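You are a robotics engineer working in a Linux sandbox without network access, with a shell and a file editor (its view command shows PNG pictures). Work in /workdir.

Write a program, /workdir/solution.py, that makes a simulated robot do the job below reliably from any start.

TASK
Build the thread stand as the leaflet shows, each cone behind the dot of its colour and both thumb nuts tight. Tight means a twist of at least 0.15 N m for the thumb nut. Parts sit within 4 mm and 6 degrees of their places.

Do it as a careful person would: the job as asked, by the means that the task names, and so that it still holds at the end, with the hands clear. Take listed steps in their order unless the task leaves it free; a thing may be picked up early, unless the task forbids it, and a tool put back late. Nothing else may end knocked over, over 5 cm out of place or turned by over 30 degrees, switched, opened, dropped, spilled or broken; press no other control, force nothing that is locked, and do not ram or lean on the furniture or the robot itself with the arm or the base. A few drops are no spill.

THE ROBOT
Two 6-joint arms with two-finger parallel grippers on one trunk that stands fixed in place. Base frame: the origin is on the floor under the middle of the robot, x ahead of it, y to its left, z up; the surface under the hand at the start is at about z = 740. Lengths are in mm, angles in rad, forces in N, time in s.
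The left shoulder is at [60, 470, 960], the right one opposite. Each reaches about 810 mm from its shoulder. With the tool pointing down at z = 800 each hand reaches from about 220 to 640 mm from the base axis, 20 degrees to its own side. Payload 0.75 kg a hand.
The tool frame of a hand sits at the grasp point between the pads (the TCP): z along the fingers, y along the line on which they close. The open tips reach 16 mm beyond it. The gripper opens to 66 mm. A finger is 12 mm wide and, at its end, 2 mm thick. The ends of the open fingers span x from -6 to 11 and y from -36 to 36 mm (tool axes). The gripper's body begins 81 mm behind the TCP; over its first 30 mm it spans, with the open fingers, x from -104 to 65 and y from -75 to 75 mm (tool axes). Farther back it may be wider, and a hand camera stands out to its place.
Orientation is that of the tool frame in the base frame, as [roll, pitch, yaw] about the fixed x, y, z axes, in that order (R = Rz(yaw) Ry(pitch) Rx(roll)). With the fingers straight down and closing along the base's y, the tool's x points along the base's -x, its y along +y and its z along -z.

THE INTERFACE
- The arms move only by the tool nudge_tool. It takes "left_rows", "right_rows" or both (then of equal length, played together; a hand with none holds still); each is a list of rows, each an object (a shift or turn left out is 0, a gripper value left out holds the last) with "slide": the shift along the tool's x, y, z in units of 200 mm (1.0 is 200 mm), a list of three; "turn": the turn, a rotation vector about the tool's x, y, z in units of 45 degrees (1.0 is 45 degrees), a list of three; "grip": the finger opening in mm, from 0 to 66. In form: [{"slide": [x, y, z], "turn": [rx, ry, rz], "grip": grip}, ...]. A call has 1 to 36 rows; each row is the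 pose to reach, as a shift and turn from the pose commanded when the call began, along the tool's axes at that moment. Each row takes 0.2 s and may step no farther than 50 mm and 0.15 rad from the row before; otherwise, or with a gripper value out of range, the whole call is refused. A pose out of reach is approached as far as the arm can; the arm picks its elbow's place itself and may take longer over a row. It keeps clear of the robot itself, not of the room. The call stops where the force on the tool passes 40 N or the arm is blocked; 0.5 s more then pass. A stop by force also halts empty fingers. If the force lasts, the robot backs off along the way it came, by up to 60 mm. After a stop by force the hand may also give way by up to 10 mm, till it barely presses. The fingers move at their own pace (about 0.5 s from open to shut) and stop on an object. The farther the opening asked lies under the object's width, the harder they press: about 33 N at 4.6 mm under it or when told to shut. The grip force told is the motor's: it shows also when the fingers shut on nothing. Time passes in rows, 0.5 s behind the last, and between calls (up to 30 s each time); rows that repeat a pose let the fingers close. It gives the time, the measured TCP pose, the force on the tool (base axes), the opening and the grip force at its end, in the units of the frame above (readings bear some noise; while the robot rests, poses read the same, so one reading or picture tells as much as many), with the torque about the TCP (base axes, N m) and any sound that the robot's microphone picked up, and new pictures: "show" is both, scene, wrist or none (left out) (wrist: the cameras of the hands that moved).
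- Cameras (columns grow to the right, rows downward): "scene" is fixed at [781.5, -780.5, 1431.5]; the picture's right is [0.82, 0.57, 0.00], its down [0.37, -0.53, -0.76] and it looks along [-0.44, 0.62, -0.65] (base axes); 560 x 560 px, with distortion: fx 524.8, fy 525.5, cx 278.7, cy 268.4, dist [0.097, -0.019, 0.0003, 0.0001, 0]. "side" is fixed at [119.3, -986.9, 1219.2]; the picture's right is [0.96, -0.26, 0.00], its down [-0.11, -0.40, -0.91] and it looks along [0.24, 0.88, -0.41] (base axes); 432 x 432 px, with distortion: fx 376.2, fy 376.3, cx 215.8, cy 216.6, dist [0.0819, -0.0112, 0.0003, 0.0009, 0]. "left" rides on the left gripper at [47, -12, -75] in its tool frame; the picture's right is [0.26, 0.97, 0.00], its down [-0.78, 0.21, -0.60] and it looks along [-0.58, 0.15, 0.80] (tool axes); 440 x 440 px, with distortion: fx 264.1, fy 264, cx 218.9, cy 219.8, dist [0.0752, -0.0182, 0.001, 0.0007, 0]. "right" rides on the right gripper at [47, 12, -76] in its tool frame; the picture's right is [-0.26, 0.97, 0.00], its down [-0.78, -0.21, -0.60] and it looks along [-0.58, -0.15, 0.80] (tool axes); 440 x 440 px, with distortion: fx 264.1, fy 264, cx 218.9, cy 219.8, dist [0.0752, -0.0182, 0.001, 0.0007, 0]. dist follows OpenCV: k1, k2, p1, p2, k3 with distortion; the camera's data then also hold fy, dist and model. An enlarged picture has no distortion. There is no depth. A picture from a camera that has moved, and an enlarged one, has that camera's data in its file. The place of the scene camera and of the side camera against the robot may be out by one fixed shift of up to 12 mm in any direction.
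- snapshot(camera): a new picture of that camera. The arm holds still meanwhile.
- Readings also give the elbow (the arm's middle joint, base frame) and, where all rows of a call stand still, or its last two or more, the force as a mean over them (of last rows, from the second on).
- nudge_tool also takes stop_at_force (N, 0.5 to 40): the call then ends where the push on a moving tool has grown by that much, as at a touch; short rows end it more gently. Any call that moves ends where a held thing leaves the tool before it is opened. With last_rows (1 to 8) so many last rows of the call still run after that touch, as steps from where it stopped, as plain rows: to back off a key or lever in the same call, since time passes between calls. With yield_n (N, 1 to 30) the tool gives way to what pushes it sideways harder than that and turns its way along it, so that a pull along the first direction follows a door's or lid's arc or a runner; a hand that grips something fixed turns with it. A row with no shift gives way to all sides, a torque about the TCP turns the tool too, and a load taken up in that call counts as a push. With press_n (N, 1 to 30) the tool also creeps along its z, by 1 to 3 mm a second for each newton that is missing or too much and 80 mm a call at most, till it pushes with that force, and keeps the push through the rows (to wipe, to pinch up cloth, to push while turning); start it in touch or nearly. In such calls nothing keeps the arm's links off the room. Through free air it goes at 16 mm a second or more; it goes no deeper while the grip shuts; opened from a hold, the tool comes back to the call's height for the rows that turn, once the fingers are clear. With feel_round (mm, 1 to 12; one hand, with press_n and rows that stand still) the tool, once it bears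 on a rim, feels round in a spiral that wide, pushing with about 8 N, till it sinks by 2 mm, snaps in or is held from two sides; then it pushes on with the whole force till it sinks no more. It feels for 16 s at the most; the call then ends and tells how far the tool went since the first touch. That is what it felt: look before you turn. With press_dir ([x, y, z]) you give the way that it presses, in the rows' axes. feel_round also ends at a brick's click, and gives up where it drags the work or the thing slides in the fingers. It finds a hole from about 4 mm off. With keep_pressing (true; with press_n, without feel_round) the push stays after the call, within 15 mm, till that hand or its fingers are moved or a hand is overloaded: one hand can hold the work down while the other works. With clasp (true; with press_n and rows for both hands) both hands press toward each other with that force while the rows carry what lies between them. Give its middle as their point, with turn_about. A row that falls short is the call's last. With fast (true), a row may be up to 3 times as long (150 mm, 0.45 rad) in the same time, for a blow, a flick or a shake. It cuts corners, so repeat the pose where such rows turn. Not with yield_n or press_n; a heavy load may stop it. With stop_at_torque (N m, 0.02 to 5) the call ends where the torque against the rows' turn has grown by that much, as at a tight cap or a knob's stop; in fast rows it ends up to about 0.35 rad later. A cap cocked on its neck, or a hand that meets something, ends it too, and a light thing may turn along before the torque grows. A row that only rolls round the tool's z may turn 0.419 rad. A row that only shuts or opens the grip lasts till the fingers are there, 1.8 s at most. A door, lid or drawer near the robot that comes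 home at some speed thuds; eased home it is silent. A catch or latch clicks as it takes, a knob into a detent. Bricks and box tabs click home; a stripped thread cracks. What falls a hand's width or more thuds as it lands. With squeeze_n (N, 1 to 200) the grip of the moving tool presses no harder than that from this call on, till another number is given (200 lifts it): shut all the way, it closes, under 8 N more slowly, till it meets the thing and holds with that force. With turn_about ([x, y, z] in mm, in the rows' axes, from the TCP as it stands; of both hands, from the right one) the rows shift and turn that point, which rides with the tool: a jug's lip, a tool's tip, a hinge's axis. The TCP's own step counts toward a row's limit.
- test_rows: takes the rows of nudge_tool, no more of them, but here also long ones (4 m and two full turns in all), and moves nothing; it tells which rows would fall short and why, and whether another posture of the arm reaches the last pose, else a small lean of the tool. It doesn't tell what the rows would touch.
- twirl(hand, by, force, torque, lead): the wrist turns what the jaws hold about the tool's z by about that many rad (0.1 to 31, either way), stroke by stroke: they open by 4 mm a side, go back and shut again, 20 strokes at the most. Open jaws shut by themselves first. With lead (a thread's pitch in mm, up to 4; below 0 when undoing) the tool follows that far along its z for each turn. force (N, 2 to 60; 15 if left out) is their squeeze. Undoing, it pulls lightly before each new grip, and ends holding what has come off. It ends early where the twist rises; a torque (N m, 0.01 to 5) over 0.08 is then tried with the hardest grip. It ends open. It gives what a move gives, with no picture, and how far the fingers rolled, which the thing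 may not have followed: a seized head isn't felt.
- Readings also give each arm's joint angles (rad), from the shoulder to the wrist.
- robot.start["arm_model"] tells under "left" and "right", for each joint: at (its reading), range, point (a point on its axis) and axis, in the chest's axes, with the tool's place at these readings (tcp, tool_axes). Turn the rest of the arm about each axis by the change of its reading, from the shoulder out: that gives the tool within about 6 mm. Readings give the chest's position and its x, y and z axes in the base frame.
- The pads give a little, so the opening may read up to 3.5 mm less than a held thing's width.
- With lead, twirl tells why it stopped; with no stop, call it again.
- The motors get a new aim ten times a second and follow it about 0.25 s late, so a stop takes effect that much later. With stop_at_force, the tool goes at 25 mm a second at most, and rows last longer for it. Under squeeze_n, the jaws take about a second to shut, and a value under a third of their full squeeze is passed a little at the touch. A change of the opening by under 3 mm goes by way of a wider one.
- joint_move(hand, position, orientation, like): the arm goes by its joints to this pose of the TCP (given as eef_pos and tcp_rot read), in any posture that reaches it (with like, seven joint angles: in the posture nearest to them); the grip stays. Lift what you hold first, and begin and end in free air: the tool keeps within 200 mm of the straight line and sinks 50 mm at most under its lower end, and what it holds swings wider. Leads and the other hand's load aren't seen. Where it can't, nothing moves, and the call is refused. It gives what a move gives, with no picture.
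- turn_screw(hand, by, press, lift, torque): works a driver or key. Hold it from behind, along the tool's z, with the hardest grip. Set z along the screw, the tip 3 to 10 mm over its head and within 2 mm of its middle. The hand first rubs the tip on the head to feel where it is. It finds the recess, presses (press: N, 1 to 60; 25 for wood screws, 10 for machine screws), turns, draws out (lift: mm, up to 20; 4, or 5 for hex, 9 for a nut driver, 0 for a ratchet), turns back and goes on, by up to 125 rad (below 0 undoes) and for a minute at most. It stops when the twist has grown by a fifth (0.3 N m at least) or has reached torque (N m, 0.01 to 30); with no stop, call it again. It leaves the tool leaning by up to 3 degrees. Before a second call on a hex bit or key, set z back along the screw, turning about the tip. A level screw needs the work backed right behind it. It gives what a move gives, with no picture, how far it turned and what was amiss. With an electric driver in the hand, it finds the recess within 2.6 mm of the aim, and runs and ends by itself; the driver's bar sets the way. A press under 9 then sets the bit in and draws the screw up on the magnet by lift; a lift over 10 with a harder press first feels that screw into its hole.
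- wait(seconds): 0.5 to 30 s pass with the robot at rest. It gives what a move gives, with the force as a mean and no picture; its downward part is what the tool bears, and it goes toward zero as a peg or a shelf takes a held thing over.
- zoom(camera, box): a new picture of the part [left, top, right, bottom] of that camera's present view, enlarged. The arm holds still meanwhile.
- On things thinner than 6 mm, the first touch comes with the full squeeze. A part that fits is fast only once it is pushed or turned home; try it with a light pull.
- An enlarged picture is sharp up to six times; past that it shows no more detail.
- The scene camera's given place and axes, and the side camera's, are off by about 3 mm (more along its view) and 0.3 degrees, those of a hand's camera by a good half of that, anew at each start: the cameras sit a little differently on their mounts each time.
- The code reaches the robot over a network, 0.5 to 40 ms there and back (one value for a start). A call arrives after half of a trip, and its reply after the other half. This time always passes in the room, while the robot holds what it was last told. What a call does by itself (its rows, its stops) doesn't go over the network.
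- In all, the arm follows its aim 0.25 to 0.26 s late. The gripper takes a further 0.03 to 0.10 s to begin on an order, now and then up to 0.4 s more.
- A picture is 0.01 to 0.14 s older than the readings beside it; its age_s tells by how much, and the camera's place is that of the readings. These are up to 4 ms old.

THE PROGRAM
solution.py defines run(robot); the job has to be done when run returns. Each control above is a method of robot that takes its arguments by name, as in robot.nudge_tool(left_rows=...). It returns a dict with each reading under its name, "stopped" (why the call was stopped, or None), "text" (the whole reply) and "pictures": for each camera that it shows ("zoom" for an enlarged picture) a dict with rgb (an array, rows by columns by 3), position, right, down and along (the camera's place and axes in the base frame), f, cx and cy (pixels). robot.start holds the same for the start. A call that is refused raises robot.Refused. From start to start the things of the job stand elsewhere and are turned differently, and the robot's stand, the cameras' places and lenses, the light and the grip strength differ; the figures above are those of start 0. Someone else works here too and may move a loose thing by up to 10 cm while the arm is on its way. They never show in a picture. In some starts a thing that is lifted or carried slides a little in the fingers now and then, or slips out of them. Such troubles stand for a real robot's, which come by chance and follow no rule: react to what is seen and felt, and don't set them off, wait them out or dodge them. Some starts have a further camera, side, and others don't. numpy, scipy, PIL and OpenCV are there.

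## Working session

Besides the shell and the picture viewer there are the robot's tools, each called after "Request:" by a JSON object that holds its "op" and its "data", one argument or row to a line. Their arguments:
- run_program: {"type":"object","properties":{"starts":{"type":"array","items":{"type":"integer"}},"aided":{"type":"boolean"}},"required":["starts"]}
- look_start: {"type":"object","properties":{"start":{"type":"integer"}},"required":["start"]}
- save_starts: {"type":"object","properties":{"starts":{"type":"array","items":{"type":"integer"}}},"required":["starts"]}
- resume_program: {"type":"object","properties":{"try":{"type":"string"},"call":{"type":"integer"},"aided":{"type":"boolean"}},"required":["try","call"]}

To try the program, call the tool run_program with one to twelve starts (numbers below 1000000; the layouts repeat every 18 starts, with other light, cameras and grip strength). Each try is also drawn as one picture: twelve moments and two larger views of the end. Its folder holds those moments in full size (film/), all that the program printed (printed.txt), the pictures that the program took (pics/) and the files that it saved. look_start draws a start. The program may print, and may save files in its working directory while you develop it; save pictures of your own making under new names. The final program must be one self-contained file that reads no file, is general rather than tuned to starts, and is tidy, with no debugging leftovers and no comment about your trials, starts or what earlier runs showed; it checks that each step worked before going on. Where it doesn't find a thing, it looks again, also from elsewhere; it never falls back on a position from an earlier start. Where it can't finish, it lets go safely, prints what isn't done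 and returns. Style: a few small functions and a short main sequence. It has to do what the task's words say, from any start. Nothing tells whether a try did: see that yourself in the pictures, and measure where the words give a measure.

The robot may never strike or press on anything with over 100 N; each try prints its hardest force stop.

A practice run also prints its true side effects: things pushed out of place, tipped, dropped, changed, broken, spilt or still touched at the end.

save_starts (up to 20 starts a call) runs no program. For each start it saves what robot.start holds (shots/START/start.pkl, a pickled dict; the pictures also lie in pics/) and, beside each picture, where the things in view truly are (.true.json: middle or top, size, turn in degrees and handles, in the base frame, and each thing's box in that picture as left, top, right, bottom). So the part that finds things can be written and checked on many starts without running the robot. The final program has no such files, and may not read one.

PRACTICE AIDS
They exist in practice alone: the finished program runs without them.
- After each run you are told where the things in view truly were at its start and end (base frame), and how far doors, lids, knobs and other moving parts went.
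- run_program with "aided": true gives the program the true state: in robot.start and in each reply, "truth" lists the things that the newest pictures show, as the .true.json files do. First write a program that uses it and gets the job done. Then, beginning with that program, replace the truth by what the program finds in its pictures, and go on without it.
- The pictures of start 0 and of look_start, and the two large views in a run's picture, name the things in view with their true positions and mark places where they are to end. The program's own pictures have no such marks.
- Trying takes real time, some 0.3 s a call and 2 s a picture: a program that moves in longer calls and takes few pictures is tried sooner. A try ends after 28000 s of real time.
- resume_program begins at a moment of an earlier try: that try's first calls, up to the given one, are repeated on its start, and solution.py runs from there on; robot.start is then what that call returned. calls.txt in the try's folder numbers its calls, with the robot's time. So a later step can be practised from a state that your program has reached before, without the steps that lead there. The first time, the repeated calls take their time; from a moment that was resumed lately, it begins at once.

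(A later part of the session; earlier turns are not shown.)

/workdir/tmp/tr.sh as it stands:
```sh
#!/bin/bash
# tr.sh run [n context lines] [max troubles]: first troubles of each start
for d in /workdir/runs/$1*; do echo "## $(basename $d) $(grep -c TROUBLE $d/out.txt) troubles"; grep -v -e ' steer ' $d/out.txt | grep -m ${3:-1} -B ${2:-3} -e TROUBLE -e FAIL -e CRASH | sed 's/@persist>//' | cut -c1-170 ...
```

```bash
cd /workdir && awk '/=== seat guide bar/{f=1} f' runs/026_start49/out.txt | grep -v -e ' steer ' -e ' hold ' | sed 's/@persist>//' | cut -c1-150 | sed -n 18,62p; echo; awk '/=== seat thumb nut/{f=1} f' runs/026_start55/out.txt | grep -v -e ' steer ' -e ' hold ' -e proof| cut -c1-130 | head -70; cat tmp/mont.py; ls runs/026_start55 | grep -v -e '^[mv][0-9]'
```

```text
699 672s engage [ 5. -0.4 4.9] -0.50 4.60 25.20
701 674s measure guide bar right 0.81 198 [0. 0.2 0.8] 0.88
702 674s measure guide bar left 0.79 193 [-0.5 0.1 -2. ] 0.60
703 674s measure post right 0.81 81 [-0.5 0.5 0. ] 0.07
704 674s measure post left 0.63 59 [ 0.8 -1.1 -0.1] 0.96
709 680s engage [-0.1 -0.2 -8.6] 1.10 -0.50 3.40
715 686s engage [ 6.4 -1.1 4.8] 7.20 1.20 26.90
717 688s measure guide bar right 0.81 202 [ 0.1 -0. 1.4] 0.36
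718 688s measure guide bar left 0.77 186 [-0.6 0.2 -3. ] 0.13
719 688s measure post right 0.78 76 [-0.2 0.2 0. ] 0.06
720 688s measure post left 0.70 65 [-0.1 0.9 -0.1] 1.15
723 692s engage [ -0.2 1.5 -10.7] 0.90 0.10 4.60
727 696s engage [ 6. -0.7 5.3] 2.00 3.60 24.10
729 698s measure guide bar right 0.78 189 [0.6 0. 3. ] 0.01
730 698s measure guide bar left 0.73 179 [-0.3 0.3 -3.7] 0.63
731 698s measure post right 0.82 82 [-0.2 0.2 0. ] 0.15
732 698s measure post left 0.65 55 [-1. 0. -0.1] 0.94
736 704s engage [ 0.1 0.2 -12.3] 1.80 -0.40 4.10
745 712s engage [ 5.7 -1.7 4.7] 3.90 3.70 24.60
747 714s measure guide bar right 0.80 202 [ 0.5 -0. 2.5] 0.15
748 714s measure guide bar left 0.73 174 [-0.8 0.1 -3.8] 0.65
749 714s measure post right 0.76 77 [ 0. -0.1 0. ] 0.04
750 714s measure post left 0.69 61 [ 1. 0.7 -0.3] 1.36
755 720s engage [ -1.9 0.3 -10.7] 2.80 -0.60 2.90
760 726s engage [ 6.1 -2.1 5.3] 1.50 4.60 26.00
762 727s measure guide bar right 0.80 197 [ 0.2 -0.2 1.8] 0.57
763 727s measure guide bar left 0.75 172 [ 0.1 0.1 -2.8] 0.34
764 727s measure post right 0.77 79 [0.2 0.5 0. ] 0.18
765 727s measure post left 0.69 60 [-0.7 0.5 -0. ] 1.44
770 733s engage [ 0.5 0.8 -11.1] 2.80 -1.00 4.10
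778 741s engage [ 7.3 -1.8 4.7] 7.00 4.10 28.80
780 743s measure guide bar right 0.77 193 [ 0.2 -0.1 -0.6] 1.44
781 743s measure guide bar left 0.73 172 [-0.8 0.2 -0.1] 1.07
782 743s measure post right 0.77 81 [ 0.1 -0.1 0. ] 0.19
783 743s measure post left 0.67 59 [-0.9 1.5 -0. ] 1.65
788 749s engage [ -0.8 -1.1 -12.5] 1.80 -2.50 3.80
793 754s engage [ 5. -1.2 4.9] 4.70 3.60 26.10
795 756s measure guide bar right 0.80 200 [-0.1 -0.1 1.2] 0.82
796 756s measure guide bar left 0.75 176 [-0.5 -0. -1.1] 0.65
797 756s measure post right 0.78 81 [-0.5 0.4 0. ] 0.24
798 756s measure post left 0.67 56 [-0.7 -0.2 -0. ] 1.60
802 762s engage [ -1.2 0.7 -10.6] 4.00 -0.80 3.80
807 767s engage [ 5.9 -2.4 5.1] 4.30 4.20 28.00
809 768s measure guide bar right 0.81 202 [-0. -0.1 -1. ] 1.64
810 768s measure guide bar left 0.73 166 [-0.6 0.5 1.7] 1.37

708 729s === seat thumb nut [-160. 11. 230.]
711 738s measure thumb nut right 0.71 128 [-0.2 1. -1.3] 1.00
713 740s measure thumb nut right 0.66 118 [ 0.4 -0.2 0.2] 0.92
718 745s gap 23.60
719 745s measure thumb nut right 0.68 92 [ 0.9 0.4 -0.8] 1.59
721 747s measure thumb nut right 0.79 107 [-1. -0.7 1. ] 1.77
721 747s relay [334. 0. 740.] 7.11
723 753s measure thumb nut right 0.82 111 [ 0.1 0.2 -0.2] 0.27
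727 760s direct 3.32 left 0.00
730 766s measure thumb nut left 0.85 152 [-2. 2.9 0.3] 1.43
732 769s measure thumb nut left 0.78 138 [-0.4 -0.1 -0.1] 1.78
738 776s gap 23.60
739 776s measure thumb nut left 0.77 106 [ 0.8 -0.4 0.3] 1.01
741 778s measure thumb nut left 0.86 122 [-0.2 0.1 -0.2] 1.28
741 778s TROUBLE there is no free way for the left arm @persist>fit_on>sight_seat>carry>travel
746 784s relay [334. 0. 740.] 0.59
748 787s measure thumb nut left 0.73 101 [-0.1 -0.1 0.2] 0.84
755 801s locate right 0.84 105
816 824s bar 0.32 84 [448.4 42.3 761.4]
816 824s thumb nut thumb nut
816 824s direct 3.28 left 0.00
818 840s measure thumb nut left 0.85 154 [-1.5 2.1 0.3] 1.48
822 843s measure thumb nut left 0.78 138 [-0.3 -0.2 -0.1] 1.74
826 848s gap 23.60
827 848s measure thumb nut left 0.70 97 [ 0.1 -1.5 0.6] 1.33
829 850s measure thumb nut left 0.77 108 [-0.3 0.2 -0.1] 2.32
831 855s measure thumb nut left 0.80 113 [ 0. -0.1 -0. ] 0.78
832 855s base left 1.00 47 [ 0.3 -0.3 -0.1 0. -0. 0. ]
834 857s measure stud left 0.92 35 [ 2.5 -6.2 0. ] 1.33
840 864s engage [ 0.1 -0.6 -2.9] 15.60 -9.00 6.90
841 865s down 6.49 4.10 -2.00 11.40
842 865s measure thumb nut left 0.75 106 [-0.6 0.4 0.2] 2.90
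842 865s home 0.75 1.61
846 869s measure thumb nut left 0.66 119 [0.9 0.5 1.5] 1.58
848 870s measure thumb nut left 0.73 128 [-0.2 -0. -0.9] 3.59
850 872s measure thumb nut left 0.64 115 [-0.1 -0.7 0.6] 2.93
857 880s measure thumb nut left 0.72 126 [ 0.6 -0.3 -0.7] 1.27
860 886s stroke 0.04 2.78 23.20 28.40 None
863 891s measure thumb nut left 0.66 118 [-0.5 0.7 -0.9] 0.84
865 893s nut z 5.63
867 900s stroke 0.05 2.78 23.60 28.80 None
870 905s measure thumb nut left 0.71 127 [ 0.1 0.2 -1.1] 1.23
872 907s nut z 4.56
874 915s stroke 0.06 2.77 23.90 28.70 None
877 919s measure thumb nut left 0.72 128 [-0.5 -0.7 -0.9] 0.12
878 921s nut z 3.67
880 929s stroke 0.06 2.78 23.20 29.00 None
883 933s measure thumb nut left 0.71 127 [ 0.8 0.5 -0.9] 1.08
885 936s nut z 2.73
887 943s stroke 0.05 2.78 23.90 29.30 None
890 948s measure thumb nut left 0.66 118 [-1.6 0.4 -1. ] 0.58
892 950s nut z 1.78
894 958s stroke 0.07 2.78 23.20 29.10 None
897 962s measure thumb nut left 0.66 118 [-1.6 0.2 -0.7] 1.76
900 966s nut z 1.06
902 972s stroke -0.04 1.94 23.20 28.50 stopped in row 14 (left hand): the torque grew by the amount asked; the commanded pose is n
905 976s measure thumb nut left 0.63 103 [-1.8 0.8 -0.6] 1.57
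907 979s nut z 0.42
926 1000s === seat thumb nut [160. 11. 230.]
926 1000s direct 0.44 right 10.00
929 1004s measure thumb nut right 0.76 138 [-1.9 -0.5 -1.7] 0.45
931 1006s measure thumb nut right 0.64 116 [-0.2 0.4 0.2] 0.65
935 1011s gap 23.60
936 1011s measure thumb nut right 0.74 99 [ 1.2 -1.1 0.5] 0.68
938 1013s measure thumb nut right 0.81 108 [-0. -0.1 0. ] 0.80
940 1016s measure thumb nut right 0.77 106 [ 0.1 0.1 -0.2] 0.19
941 1016s base right 0.92 85 [-0.4 -0.1 -0.8 0.8 -0.3 0. ]
943 1018s measure stud right 0.87 33 [-1.7 -0. 0.1] 0.96
946 1022s engage [ 1.4 1.5 -7.5] 7.00 8.10 9.50
947 1023s down 4.57 -0.60 -0.80 10.50
import sys
from PIL import Image, ImageDraw
def mont(files,out,cols=3,size=None,labels=None):
    ims=[Image.open(f).convert('RGB') if isinstance(f,str) else Image.fromarray(f) for f in files]
    if size: ims=[i.resize((size,int(size*i.size[1]/i.size[0])),Image.LANCZOS) for i in ims]
    w=max(i.size[0] for i in ims);h=max(i.size[1] for i in ims)
    rows=(len(ims)+cols-1)//cols
    M=Image.new('RGB',(w*cols,h*rows))
    for k,i in enumerate(ims):
        M.paste(i,((k%cols)*w,(k//cols)*h))
        t=labels[k] if labels else (files[k].split('/')[-1] if isinstance(files[k],str) else str(k))
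        ImageDraw.Draw(M).text(((k%cols)*w+3,(k//cols)*h+3),str(t),fill=(255,255,0))
    M.save(out)
if __name__=='__main__':
    mont(sys.argv[4:],sys.argv[1],int(sys.argv[2]),int(sys.argv[3]) or None)
calls.txt
film
film.png
log.pkl
out.txt
pics
printed.txt
solution.py
t0741.jpg
t1042.jpg
```

```bash
cd /workdir && r=runs/026_start55; q=runs/026_start49; python3 tmp/mont.py tmp/a.png 4 440 $r/m0691.jpg $r/m0692.jpg $r/m0704.jpg $r/m0708.jpg $q/m0688.jpg $q/m0689.jpg $q/m0704.jpg $q/m0702.jpg $r/m0707.jpg $r/m0834.jpg $r/t0741.jpg $r/t1042.jpg
```

```text
(no output)
```

View /workdir/tmp/a.png

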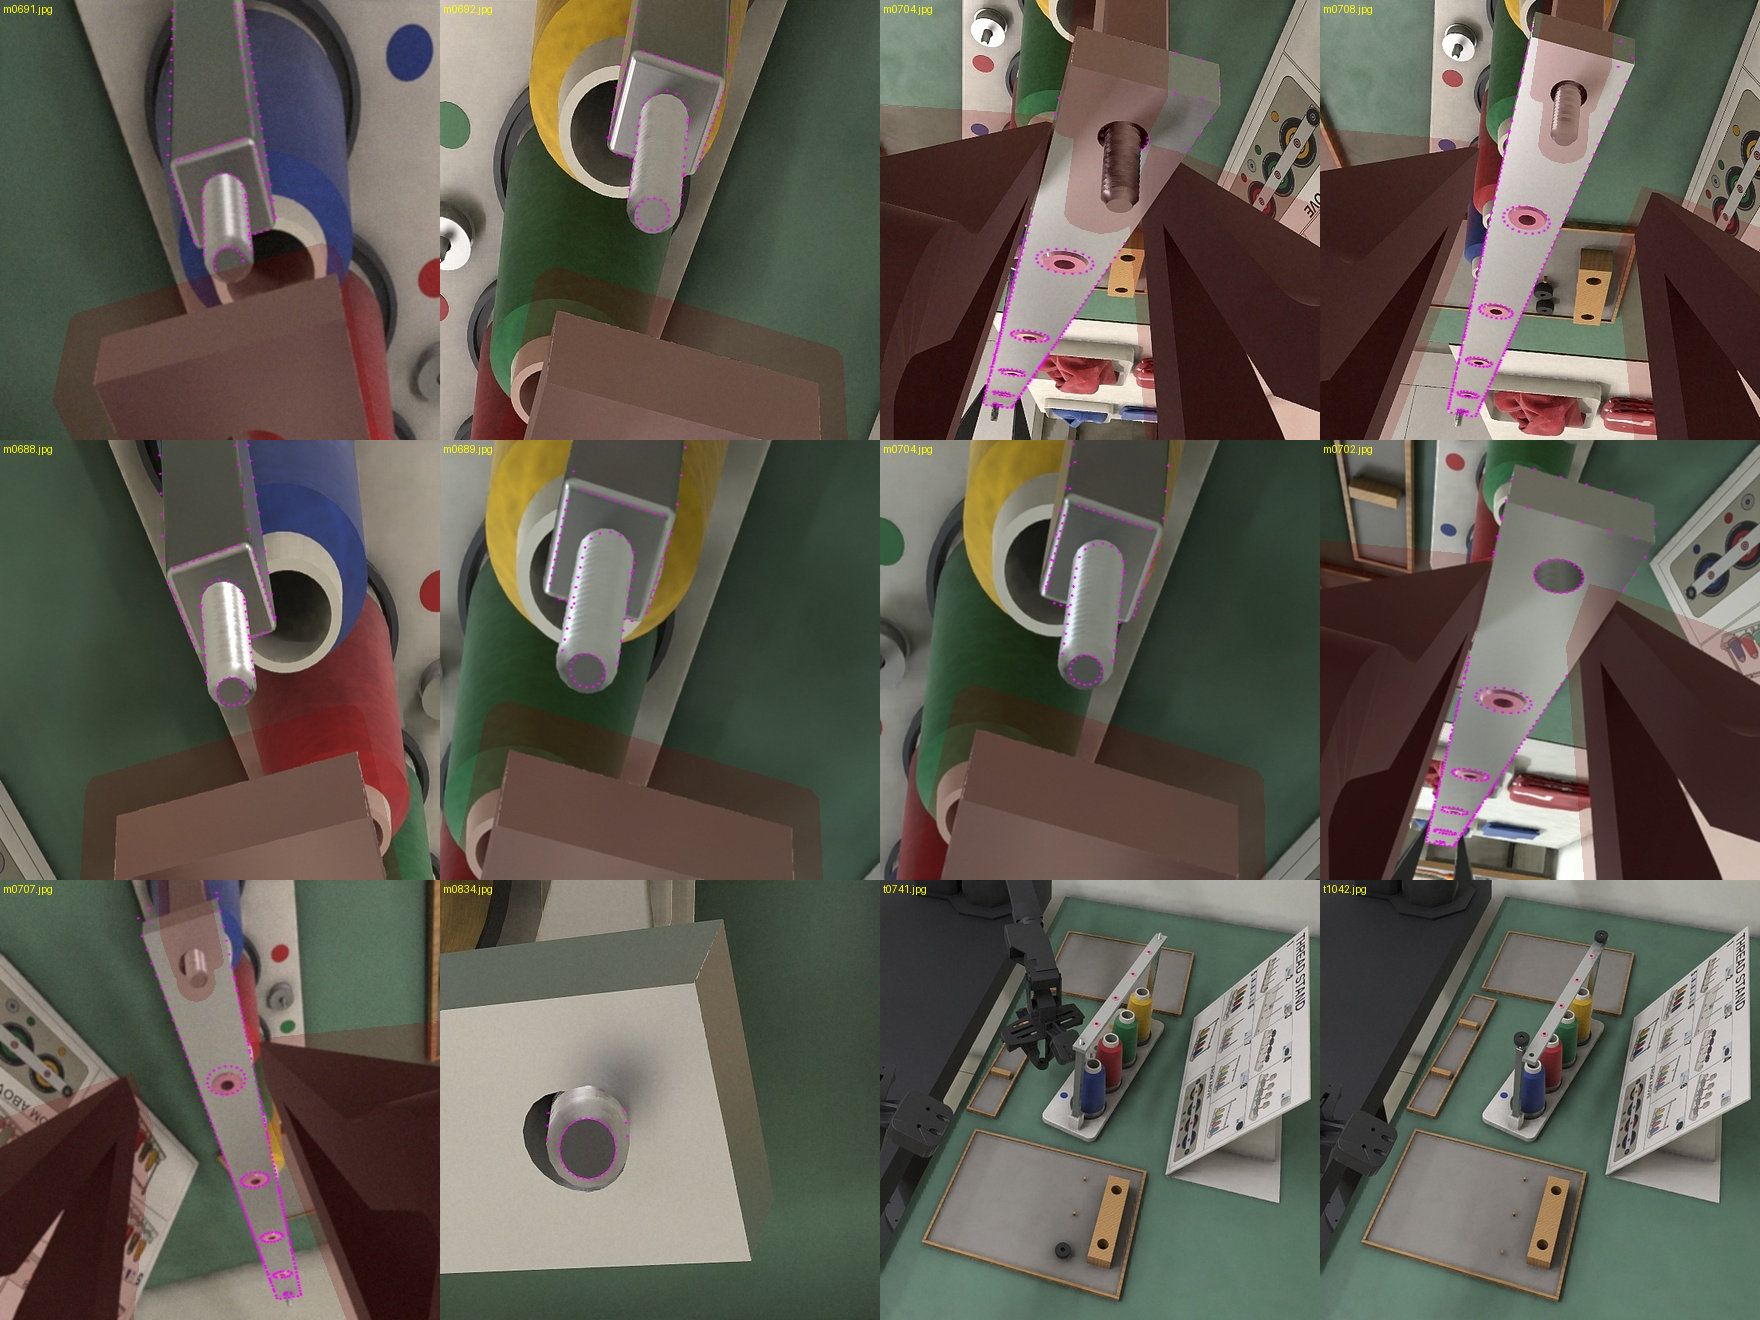

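```bash
cd /workdir && awk '/=== seat post/{f=1} /=== seat guide/{f=0} f' runs/026_start49/out.txt | grep -v -e ' steer ' | sed 's/@persist>//' | cut -c1-150 | head -70; cat runs/026_start49/printed.txt | tail -30 | cut -c1-400; ls runs/026_start55/film; cat tmp/calls.py
```

```text
582 552s === seat post [-160. 11. 16.]
582 552s plan right 104.59 -75.00 189.93 7.00 [300. 60. 900.]
585 559s measure post right 0.68 50 [ 0.8 -4.9 -0.3] 0.83
587 560s measure post right 0.95 55 [ 3.6 0.5 -0. ] 0.68
590 563s gap 11.10
591 563s measure post right 0.67 35 [-6.2 -0.6 0.6] 4.02
591 563s hold [-98.8 -0.4 37.4] [55.4 0.2] 11.10
593 565s measure post right 0.84 48 [-3.5 0.1 -0.6] 2.02
593 565s hold [-98.8 -0.4 37.4] [55.4 0.2] 11.10
595 568s measure post right 0.81 58 [-1.1 0.6 -7.3] 2.62
595 568s hold [-98.8 -0.4 37.4] [55.4 0.2] 11.10
597 570s measure post left 0.83 123 [-2.8 -0.8 2. ] 0.90
600 573s measure post left 0.81 125 [-0.1 0.7 -0.1] 0.80
606 579s gap 11.10
607 579s measure post left 0.84 98 [-2.1 -2.7 -3.4] 2.22
607 579s hold [ 21.1 -2.9 192.8] [-7.1 1.1] 11.10
612 590s measure post left 0.79 127 [-0.1 0.8 1. ] 0.74
612 590s hold [ 21. -2.1 191.8] [-6.9 0.7] 11.10
613 590s base left 1.00 24 [ 0.1 -0.5 -1.6 0.2 -0.3 -0.2]
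615 591s measure socket left 0.74 106 [-0.3 0.8 -0. ] 0.33
616 591s measure foot left 0.95 42 [0.1 0.3 0. ] 0.85
624 600s engage [ -0.2 -0.2 -10.5] 1.80 -0.20 4.00
625 601s down 5.98 3.90 -4.30 17.10
626 601s measure post left 0.75 85 [-2. 4.9 1.3] 1.14
626 601s hold [ 22.9 3. 190.2] [-7.2 -0.9] 11.10
626 601s home 1.31 4.03
630 604s measure post left 0.74 105 [ 1.1 0.2 -6.6] 0.65
630 604s === seat post [160. 11. 16.]
630 604s direct 0.27 right 0.00
633 608s measure post right 0.86 132 [ 1.8 -1.9 0.6] 0.54
636 610s measure post right 0.74 106 [ 0.4 1. -0.4] 0.48
643 617s gap 11.10
644 617s measure post right 0.79 84 [ 1.1 0.3 -0.2] 0.44
644 617s hold [ 0.7 0.1 190.9] [-0.2 -0. ] 11.10
646 618s measure post right 0.76 115 [-2.2 0.2 -0.7] 0.38
646 618s hold [ 2.9 0.3 191.6] [-1. -0.1] 11.10
648 621s measure post right 0.73 110 [ 0.2 -0. 0.4] 0.44
648 621s hold [ 2.9 0.1 191.2] [-0.9 -0.1] 11.10
649 621s base right 0.99 74 [ 1. 0.6 -0.4 0.2 -0.2 -0.2]
651 623s measure socket right 0.59 87 [-0.3 0.9 0.1] 0.77
652 623s measure foot right 0.93 41 [-0.2 0.3 -0. ] 0.71
656 628s engage [ -0.4 -0.2 -11.5] 1.70 1.10 3.90
657 629s down 5.69 5.60 6.50 15.40
658 629s measure post right 0.77 82 [-1.5 -0.5 1.5] 0.61
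658 629s hold [ 3.1 1.9 189.7] [-0.6 -0.6] 11.10
658 629s home 1.21 2.45
662 634s measure post right 0.85 129 [ 0.4 3.2 -0.4] 1.06
Stopped: the guide bar does not go on. Not done: guide bar, thumb nut, thumb nut.
While clearing the hands: stopped in row 32 (left hand): the arm was blocked (hand on something outside); the commanded pose is now the measured one.
While clearing the hands: there is no free way for the right arm.
While clearing the hands: there is no free way for the left arm.
00_0s.png
01_39s.png
02_91s.png
03_137s.png
04_195s.png
05_269s.png
06_415s.png
07_570s.png
08_739s.png
09_864s.png
10_1016s.png
11_1157s.png
exec(open('dev/lib.py').read())
L=pickle.load(open('runs/%s/log.pkl'%sys.argv[1],'rb')); s=sys.argv[2]
for i in range(int(sys.argv[3]),int(sys.argv[4])+1):
    n,k,r,_=L[i]
    if n=='zoom': print(i,'zoom'); continue
    T=shift(r[s+'_eef_pos']); T[:3,:3]=Rotation.from_euler('xyz',r[s+'_tcp_rot']).as_matrix()
    extra=[l for l in r['text'].split('\n') if ': [' not in l and not l.startswith(('t:','left_','right_','chest'))]
    print(i,n[:5],len(k.get(s+'_rows',[])),'%.1f'%r['t'],r[s+'_eef_pos'],np.round(r[s+'_joint angles'],2),r[s+'_wrist_force'],r[s+'_finger_gap'],' '.join(extra)[:int(sys.argv[5]) if len(sys.argv)>5 else 90])
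```

```bash
cd /workdir && r=runs/026_start55; python3 tmp/calls.py 026_start55 right 704 729 | grep -v zoom; python3 tmp/calls.py 026_start55 left 704 712 | grep -v zoom; python3 tmp/calls.py 026_start55 left 727 745 | grep -v zoom; python3 tmp/mont.py tmp/a.png 2 800 $r/film/08_739s.png $r/t0741.jpg
```

```text
705 nudge 1 727.7 [433.9, -77.3, 969.7] [ 0.75  0.52  0.    1.16  0.16  1.25 -0.64] [5.0, 5.5, 2.5] 33.4 
706 nudge 5 729.2 [431.7, -89.2, 1021.2] [ 0.74  0.46  0.    1.08  0.16  1.37 -0.63] [1.8, 1.4, -5.5] 33.4 
709 nudge 0 735.3 [432.0, -89.1, 1024.2] [ 0.74  0.45  0.    1.08  0.16  1.37 -0.63] [3.2, 3.5, -3.5] 33.4 
710 nudge 9 737.7 [470.1, -293.6, 819.4] [ 0.4   0.52  0.    1.65  0.01  0.98 -0.42] [12.5, 5.2, -4.2] 66.1 
712 nudge 3 739.5 [468.8, -290.4, 795.4] [ 0.42  0.58  0.    1.65 -0.01  0.94 -0.4 ] [-5.5, -3.4, 3.8] 50.2 
714 nudge 1 741.0 [468.8, -289.9, 795.3] [ 0.42  0.58  0.    1.65 -0.01  0.94 -0.4 ] [-5.7, -2.9, 3.2] 36.1 
715 nudge 4 742.3 [466.3, -290.6, 763.3] [ 0.42  0.64  0.    1.66 -0.01  0.87 -0.4 ] [1.7, 1.1, 3.0] 36.1 
716 nudge 2 743.3 [467.3, -292.3, 763.5] [ 0.41  0.64  0.    1.66 -0.01  0.87 -0.41] [1.4, 1.2, -5.5] 36.1 
717 nudge 2 744.4 [469.2, -291.4, 765.7] [ 0.42  0.64  0.    1.65 -0.01  0.87 -0.4 ] [2.1, 1.5, -6.4] 36.1 
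718 nudge 1 745.4 [469.4, -290.9, 766.2] [ 0.42  0.64  0.    1.65 -0.01  0.87 -0.4 ] [2.3, 0.4, -0.5] 23.6 
720 nudge 4 747.2 [470.3, -290.5, 812.2] [ 0.42  0.55  0.    1.63 -0.01  0.98 -0.4 ] [-0.7, -0.6, -7.6] 23.6 
722 nudge 17 753.2 [336.1, -4.3, 799.7] [ 1.04  0.85  0.    1.11 -0.01  1.18 -0.01] [0.7, 1.8, 4.9] 23.6 
724 nudge 7 755.4 [335.2, -1.1, 795.9] [ 1.05  0.87  0.    1.09 -0.02  1.19  0.27] [-6.1, -10.7, 1.8] 23.6 
725 nudge 4 756.8 [334.4, -1.2, 760.1] [ 1.04  0.93  0.    1.1  -0.01  1.12  0.27] [-6.9, -13.6, 11.5] 23.6 
726 nudge 1 758.5 [334.4, -1.2, 760.1] [ 1.04  0.93  0.    1.1  -0.01  1.12  0.27] [2.7, 3.2, 0.1] 35.7 
727 nudge 5 760.1 [330.8, 1.2, 812.4] [ 1.05  0.84  0.    1.09 -0.01  1.22  0.28] [1.9, 1.9, -6.7] 35.7 
728 nudge 12 763.5 [267.1, -446.2, 1063.4] [ 0.11 -0.49  0.    2.03  0.01  1.62  0.09] [6.5, 1.2, 4.5] 35.7 
729 nudge 0 766.5 [266.6, -446.3, 1063.0] [ 0.11 -0.49  0.    2.03  0.01  1.62  0.09] [5.9, 1.3, 3.4] 35.7 
705 nudge 1 727.7 [495.6, 206.6, 968.4] [ 0.36  0.47  0.    1.3   0.51  1.31 -1.5 ] [1.1, -0.8, 2.5] 33.4 
706 nudge 5 729.2 [499.1, 229.5, 1015.4] [ 0.31  0.43  0.    1.21  0.51  1.45 -1.5 ] [0.9, 0.6, -5.2] 33.4 
709 nudge 9 735.3 [267.1, 445.1, 1058.7] [ 0.07 -0.49  0.    2.04  0.05  1.6   0.1 ] [7.3, -1.2, 3.7] 33.4 
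710 nudge 0 737.7 [266.7, 445.2, 1058.3] [ 0.07 -0.49  0.    2.05  0.05  1.6   0.1 ] [6.3, -1.3, 2.4] 33.4 
712 nudge 0 739.5 [266.7, 445.6, 1058.1] [ 0.07 -0.49  0.    2.05  0.05  1.6   0.1 ] [6.0, -0.9, 2.3] 33.4 
727 nudge 0 760.1 [265.3, 445.9, 1057.4] [ 0.07 -0.5   0.    2.05  0.05  1.6   0.1 ] [3.1, 0.4, -0.4] 33.4 
728 nudge 0 763.5 [265.2, 446.0, 1057.4] [ 0.07 -0.5   0.    2.05  0.05  1.6   0.1 ] [1.9, -0.7, 0.3] 33.4 
729 nudge 11 766.5 [328.7, -0.5, 814.0] [ 1.03  0.83  0.    1.1   0.05  1.21 -0.26] [1.7, -2.7, 3.7] 66.1 
731 nudge 7 768.7 [334.5, 2.3, 789.1] [1.02 0.89 0.   1.08 0.06 1.2  0.  ] [-8.7, 13.9, 1.8] 50.2 
733 nudge 1 769.9 [335.1, 1.3, 789.2] [1.02 0.89 0.   1.08 0.06 1.2  0.01] [-2.8, 3.1, 1.4] 36.1 
734 nudge 7 771.9 [331.2, 3.8, 758.7] [1.03 0.94 0.   1.09 0.05 1.16 0.27] [1.2, -0.1, 3.0] 36.1 
735 nudge 2 772.9 [332.8, 4.3, 763.4] [1.02 0.93 0.   1.09 0.05 1.16 0.27] [9.7, -17.1, -6.6] 36.1 
736 nudge 2 773.8 [333.2, 2.3, 764.1] [1.02 0.93 0.   1.09 0.06 1.15 0.26] [-9.6, 14.3, 1.3] 36.1 
737 nudge 2 774.8 [331.9, 4.8, 761.8] [1.02 0.93 0.   1.09 0.06 1.16 0.26] [2.8, -3.9, 2.7] 36.1 
738 nudge 1 775.7 [331.8, 4.9, 761.5] [1.02 0.93 0.   1.09 0.06 1.16 0.26] [-0.3, 0.7, 3.0] 23.6 
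740 nudge 5 777.5 [331.6, 4.8, 805.6] [1.02 0.85 0.   1.08 0.05 1.24 0.27] [0.2, -0.9, -5.9] 23.6 
742 joint 0 778.7 [331.8, 4.5, 806.5] [1.02 0.85 0.   1.08 0.05 1.24 0.27] [1.2, -0.3, -5.4] 23.6 
743 nudge 0 780.5 [332.1, 4.0, 807.3] [1.02 0.85 0.   1.08 0.05 1.24 0.27] [1.9, -2.1, -6.8] 23.6 
744 nudge 0 781.2 [332.2, 3.9, 807.7] [1.02 0.85 0.   1.08 0.05 1.24 0.27] [2.2, -2.2, -5.5] 23.6 
745 joint 0 782.0 [332.2, 4.0, 807.8] [1.02 0.85 0.   1.08 0.05 1.24 0.27] [2.5, -3.7, -0.2] 23.6 
```

View /workdir/tmp/a.png

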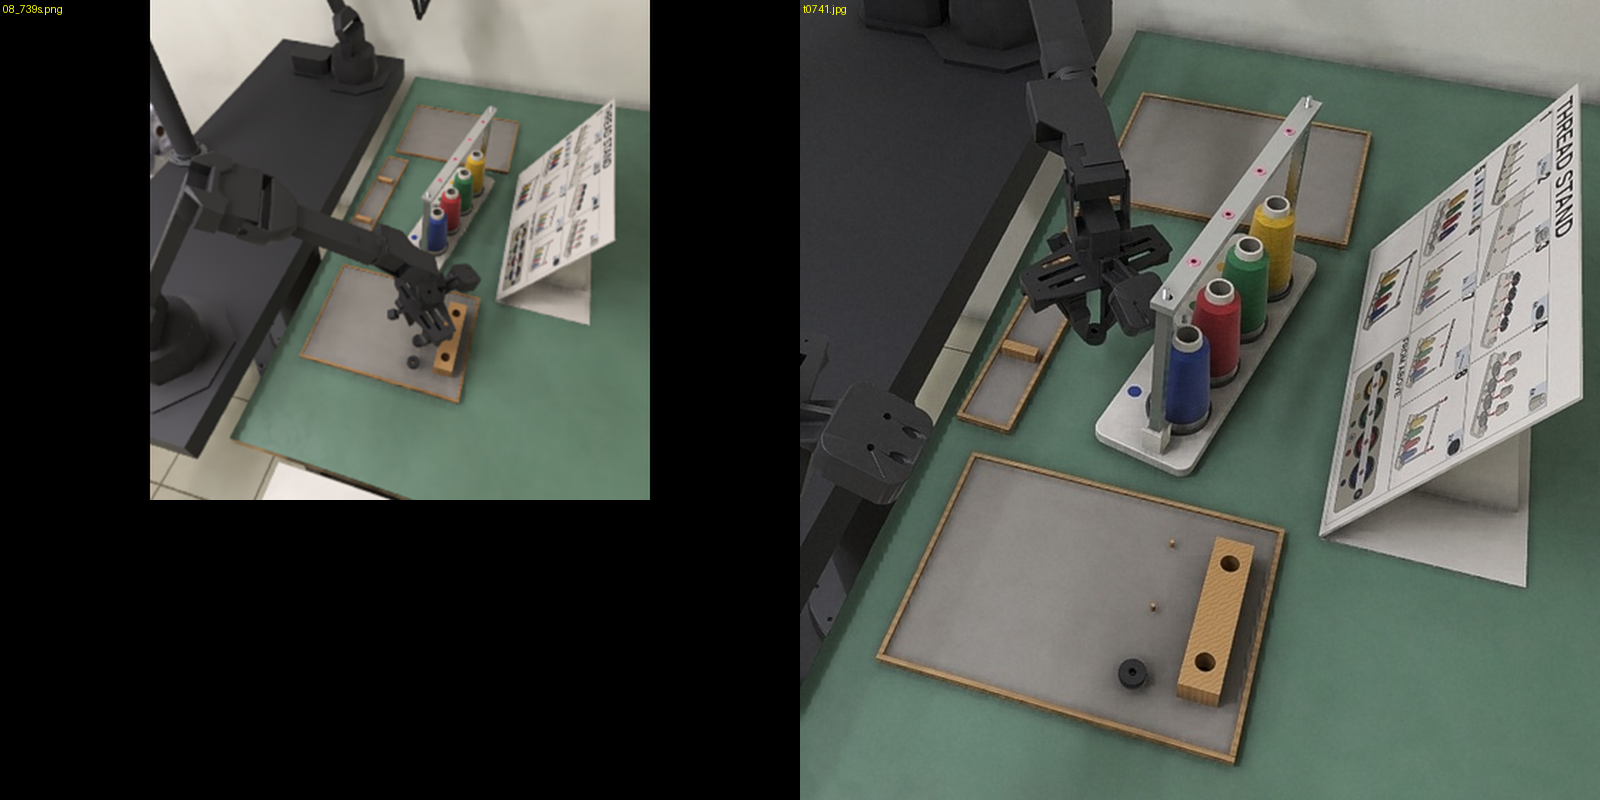

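```bash
cd /workdir && r=runs/026_start55; python3 tmp/calls.py 026_start55 left 745 756 | grep -v zoom | cut -c1-150;python3 tmp/calls.py 026_start55 left 816 834 | grep -v zoom| cut -c1-150; python3 tmp/mont.py tmp/a.png 3 560 $r/film/09_864s.png $r/film/10_1016s.png $r/m0755.jpg $r/m0832.jpg $r/m0941.jpg $r/m0943.jpg
```

```text
745 joint 0 782.0 [332.2, 4.0, 807.8] [1.02 0.85 0.   1.08 0.05 1.24 0.27] [2.5, -3.7, -0.2] 23.6 
746 nudge 9 784.3 [331.8, 3.6, 919.7] [1.02 0.74 0.   0.9  0.05 1.53 0.27] [-0.2, -0.3, -6.4] 23.6 
747 nudge 7 786.9 [332.4, 3.8, 801.3] [1.03 0.85 0.   1.11 0.04 1.2  0.  ] [1.4, -1.9, 3.1] 23.6 
749 nudge 2 788.4 [333.0, 3.2, 796.3] [1.03 0.87 0.   1.07 0.03 1.23 0.01] [-8.7, 13.7, 2.0] 23.6 
750 nudge 4 789.8 [334.6, 1.4, 761.1] [1.03 0.93 0.   1.09 0.03 1.14 0.01] [-0.1, 3.1, 13.4] 23.6 
751 nudge 1 791.0 [332.9, 2.0, 756.8] [1.03 0.94 0.   1.09 0.03 1.14 0.01] [-5.5, 8.5, 7.6] 35.3 
752 nudge 5 792.5 [332.7, -0.3, 807.9] [1.03 0.86 0.   1.06 0.03 1.24 0.01] [0.8, -2.8, -6.0] 35.3 
753 nudge 30 799.4 [266.8, 444.2, 1059.5] [ 0.08 -0.5   0.    2.05  0.05  1.6   0.11] [6.6, -0.7, 3.5] 35.3 
754 nudge 0 801.4 [266.4, 444.3, 1059.3] [ 0.07 -0.5   0.    2.05  0.05  1.6   0.11] [5.4, -0.3, 2.3] 35.3 
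756 nudge 0 803.3 [266.5, 444.3, 1059.1] [ 0.07 -0.5   0.    2.05  0.05  1.6   0.11] [4.6, -0.9, 1.4] 35.3 
817 nudge 12 839.9 [337.2, -3.1, 813.2] [ 1.02  0.85  0.    1.07  0.05  1.22 -0.07] [1.3, -2.8, 3.3] 66.1 
819 nudge 3 841.3 [335.7, 4.3, 788.6] [1.02 0.89 0.   1.06 0.06 1.22 0.01] [-8.1, 13.6, 3.4] 50.2 
820 nudge 2 842.3 [336.9, 3.1, 789.1] [1.02 0.9  0.   1.05 0.05 1.23 0.01] [-8.4, 15.8, 1.9] 50.2 
821 nudge 2 843.2 [337.8, -1.2, 791.8] [1.02 0.9  0.   1.05 0.05 1.22 0.02] [10.8, -17.4, -5.8] 50.2 
823 nudge 1 844.4 [337.9, -1.5, 791.9] [1.02 0.9  0.   1.05 0.05 1.22 0.02] [11.2, -17.6, -4.8] 36.1 
824 nudge 4 845.8 [334.0, 1.4, 760.1] [1.02 0.95 0.   1.05 0.05 1.18 0.03] [-6.0, 10.8, 3.5] 36.1 
825 nudge 2 846.7 [335.2, 0.5, 760.8] [1.02 0.95 0.   1.05 0.06 1.18 0.02] [-1.3, 2.3, -4.1] 36.1 
826 nudge 1 847.7 [335.7, -1.2, 761.0] [1.02 0.95 0.   1.05 0.06 1.17 0.01] [6.3, -10.8, -0.1] 23.6 
828 nudge 5 849.8 [335.6, -1.9, 804.4] [1.02 0.88 0.   1.03 0.06 1.26 0.02] [3.2, -5.8, -5.0] 23.6 
830 nudge 21 854.9 [497.9, 219.5, 1027.3] [0.51 0.55 0.   0.88 0.03 1.72 0.05] [19.0, -12.0, 6.2] 23.6 
833 nudge 5 856.8 [520.6, 209.7, 1026.1] [0.5  0.7  0.   0.61 0.03 1.83 0.04] [-19.6, 9.7, -8.4] 23.6 
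```

View /workdir/tmp/a.png

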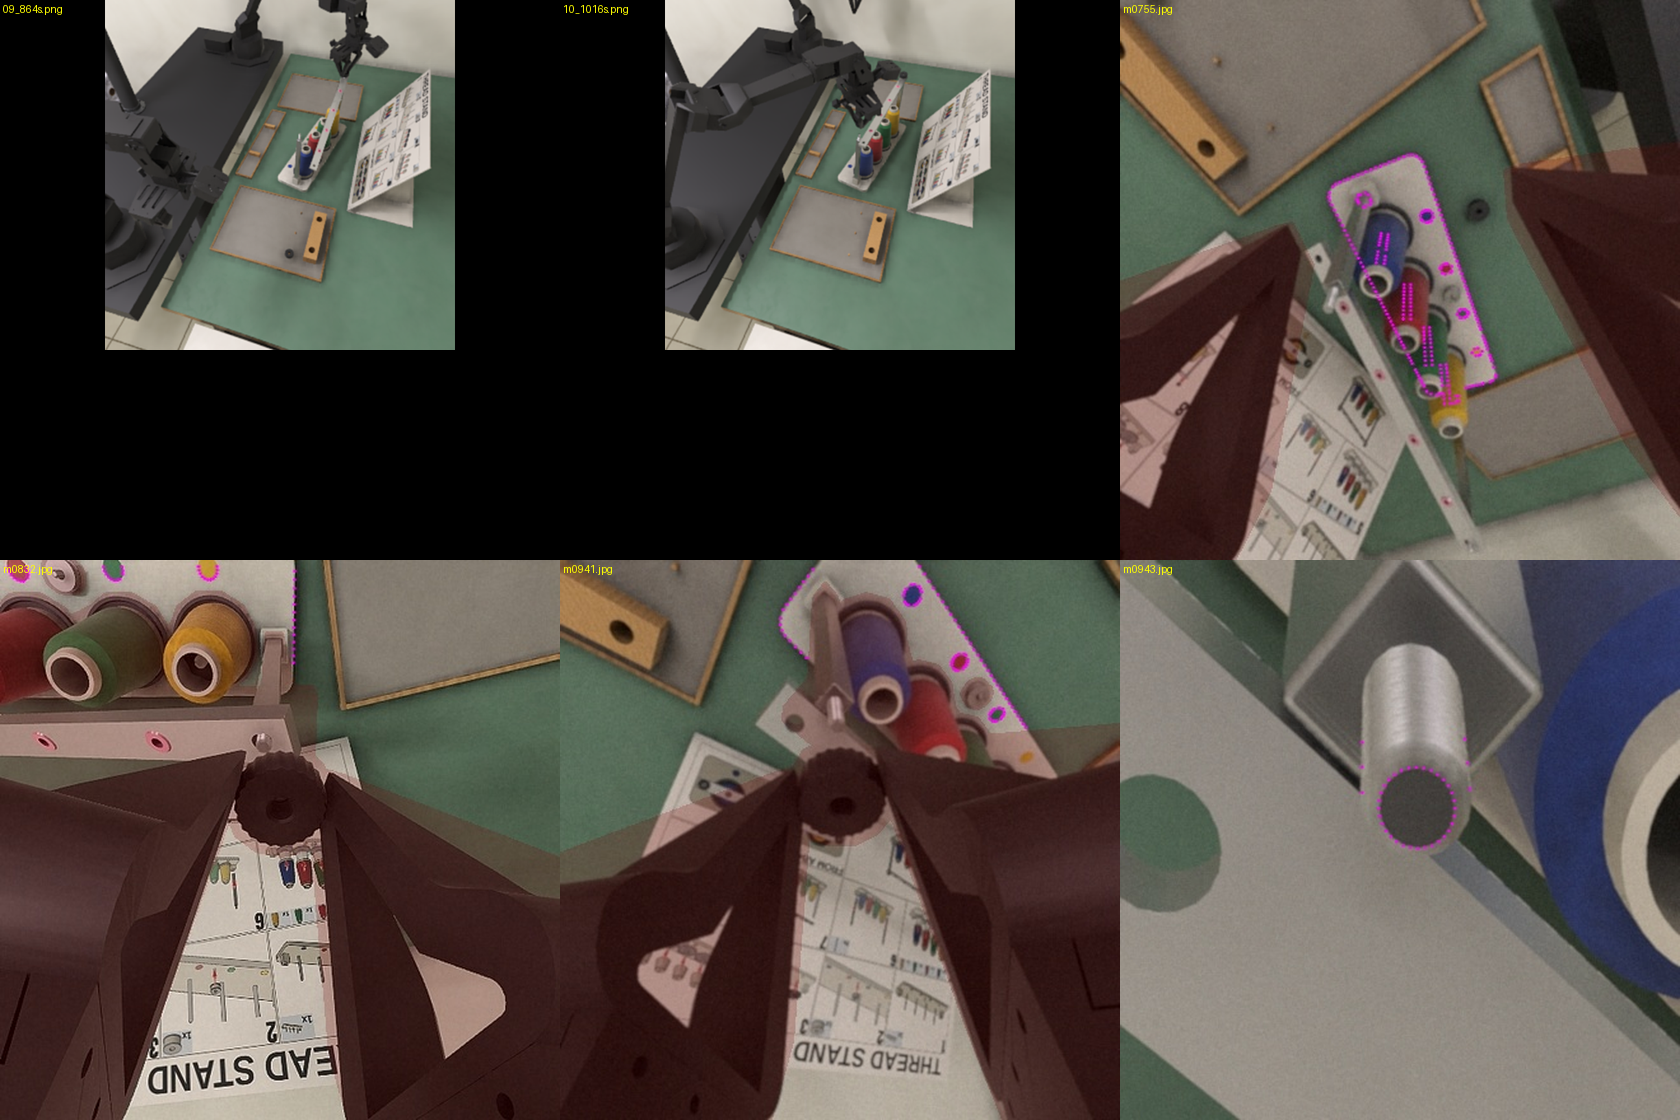

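```bash
cd /workdir && for s in 51 54 62; do echo "#### $s"; grep -v -e ' steer ' runs/026_start$s/out.txt | grep -m 2 -B 9 -e TROUBLE | sed 's/@persist>//' | cut -c1-170; grep -e 'cone[a-zN]* ' runs/026_start$s/out.txt | grep -v -e measure -e seat -e TROUBLE | cut -c1-200; done; tmp/tr.sh 026_start60 4 3;  tmp/tr.sh 026 0 0 | grep '##'
```

```text
#### 51
452 469s === seat cone [-36.5 11. 19. ]
452 469s direct 0.03 left 0.00
454 471s measure cone left 0.81 141 [ 1.8 -2.3 -2.1] 0.36
456 473s measure cone left 0.81 140 [-0.1 -0.3 0.2] 0.28
459 477s gap 47.00
460 477s measure cone left 0.79 110 [-0.3 0.2 0.5] 0.58
460 477s hold [ 0.8 -0.3 89.2] [-0. 0.3] 47.00
462 478s measure cone left 0.79 110 [-0.1 0. 0. ] 0.70
462 478s hold [ 0.8 -0.3 89.2] [-0. 0.3] 47.00
463 480s TROUBLE stopped in row 8 (left hand): the held thing left the tool; the commanded pose is now the measured one fit_on>sight_seat>carry>travel>follow>send
472 489s locate right 0.96 159
533 511s bar 0.78 217 [237.1 111.9 762.1]
533 511s post post guide bar coneblue conered thumb nut thumb nut
533 511s TROUBLE no cone was found fit_on>fetch>choose
105 72s post post guide bar coneblue conered coneyellow conegreen dish dish dish dish holder holder holder holder thumb nut thumb nut bobbin
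533 511s post post guide bar coneblue conered thumb nut thumb nut
599 549s post post guide bar coneblue conered thumb nut thumb nut
665 587s post post guide bar coneblue conered thumb nut thumb nut
731 626s post post guide bar conered coneblue thumb nut thumb nut
731 626s FAIL no cone was found
#### 54
373 384s engage [ -1. 1.1 -10.5] -2.60 4.10 1.70
374 385s down 1.15 0.50 -1.50 3.20
375 386s down 1.45 0.90 -2.60 3.70
376 388s down 4.37 -2.30 3.50 6.10
377 388s measure cone left 0.98 94 [-0.3 0.5 0.6] 0.13
377 388s hold [-40.5 0.3 79.1] [28.9 -0.1] 47.00
377 388s home -1.02 1.21
381 391s measure cone left 0.87 149 [-1.1 -0.2 -2. ] 1.03
381 391s === seat cone [36.5 11. 19. ]
381 391s TROUBLE no cone was found fit_on>fetch>choose
390 403s locate right 0.86 165
451 425s bar 0.79 193 [214. 13.4 768.1]
451 425s post post guide bar coneyellow conegreen thumb nut thumb nut
451 425s TROUBLE no cone was found fit_on>fetch>choose
105 70s post post guide bar coneblue coneyellow conegreen dish dish dish dish holder holder holder holder thumb nut thumb nut bobbin
451 425s post post guide bar coneyellow conegreen thumb nut thumb nut
517 462s post post guide bar coneyellow conegreen thumb nut thumb nut
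583 500s post post guide bar coneyellow conegreen thumb nut thumb nut
649 538s post post guide bar coneyellow conegreen thumb nut thumb nut
649 538s FAIL no cone was found
#### 62
428 432s down -1.22 -3.80 2.80 3.10
429 434s down -0.67 3.60 -1.90 5.00
430 435s down 6.24 -1.20 2.10 12.70
431 435s measure holder left 0.62 80 [-0. 0.1 0.1] 0.08
431 435s hold [-0.5 0.6 33.5] [-0.3 -0.1] 39.10
431 435s home 0.35 1.38
435 440s measure holder left 0.84 143 [ 1. 0.6 -0.2] 0.16
435 440s === seat cone [109.5 11. 19. ]
437 443s measure cone left 0.23 32 [ 51.7 -21.5 8.1] 13.10
437 443s TROUBLE the cone is not where it was fit_on>fetch>pick>grasp>reach_for>sight_grip
--
586 569s engage [ 0. 0.5 -9. ] 1.70 -1.70 2.60
587 570s down -3.16 -1.10 1.60 2.50
588 571s down -1.80 2.00 -2.00 3.10
589 572s down 5.80 -2.60 2.80 9.70
590 572s measure cone left 0.99 91 [-0.2 0.5 0. ] 0.22
590 572s hold [-41.1 0.4 78.7] [28.9 -0.2] 46.50
590 572s home -0.12 1.13
594 577s measure cone left 0.85 147 [ 0.3 0.5 -0.5] 0.21
594 577s === seat cone [-36.5 11. 19. ]
594 577s TROUBLE no cone was found fit_on>fetch>choose
105 68s post post guide bar coneblue conered conegreen coneyellow dish dish dish dish holder holder holder holder thumb nut thumb nut bobbin
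361 364s plan room cone [590.3 281.2 746. ]
505 472s post post guide bar coneyellow conered coneblue thumb nut thumb nut
664 608s post post guide bar coneyellow thumb nut thumb nut
730 644s post post guide bar coneyellow thumb nut thumb nut
796 680s post post guide bar coneyellow thumb nut thumb nut
862 716s post post guide bar coneyellow thumb nut thumb nut
862 716s FAIL no cone was found
## 026_start60 2 troubles
291 297s === seat dish [109.5 11. 16. ]
291 297s direct 4.29 right -10.00
293 303s measure dish right 0.94 124 [23.8 16.6 0.1] 0.21
295 304s measure dish right 0.10 9 [13.6 8.8 25.9] 1.17
295 304s TROUBLE the dish is not where it was fit_on>fetch>pick>grasp>reach_for>sight_grip
--
746 738s hold [-1.4 0.5 18.9] [ 1.8 -1. ] 23.50
746 738s relay [334. 0. 740.] 9.16
748 747s measure thumb nut right 0.75 103 [0. 0. 0.] 0.10
748 747s hold [-1.4 0.5 18.8] [ 1.9 -1. ] 23.50
751 751s TROUBLE stopped in row 1 (right hand): the force on the tool passed its limit at 40 N (the readings are from after the stop); the commanded pose is now the measu
## 026_start45 3 troubles
## 026_start47 1 troubles
## 026_start48 6 troubles
## 026_start49 6 troubles
## 026_start51 5 troubles
## 026_start54 5 troubles
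## 026_start55 1 troubles
## 026_start59 1 troubles
## 026_start60 2 troubles
## 026_start62 6 troubles
## 026_start64 0 troubles
## 026_start70 3 troubles
```

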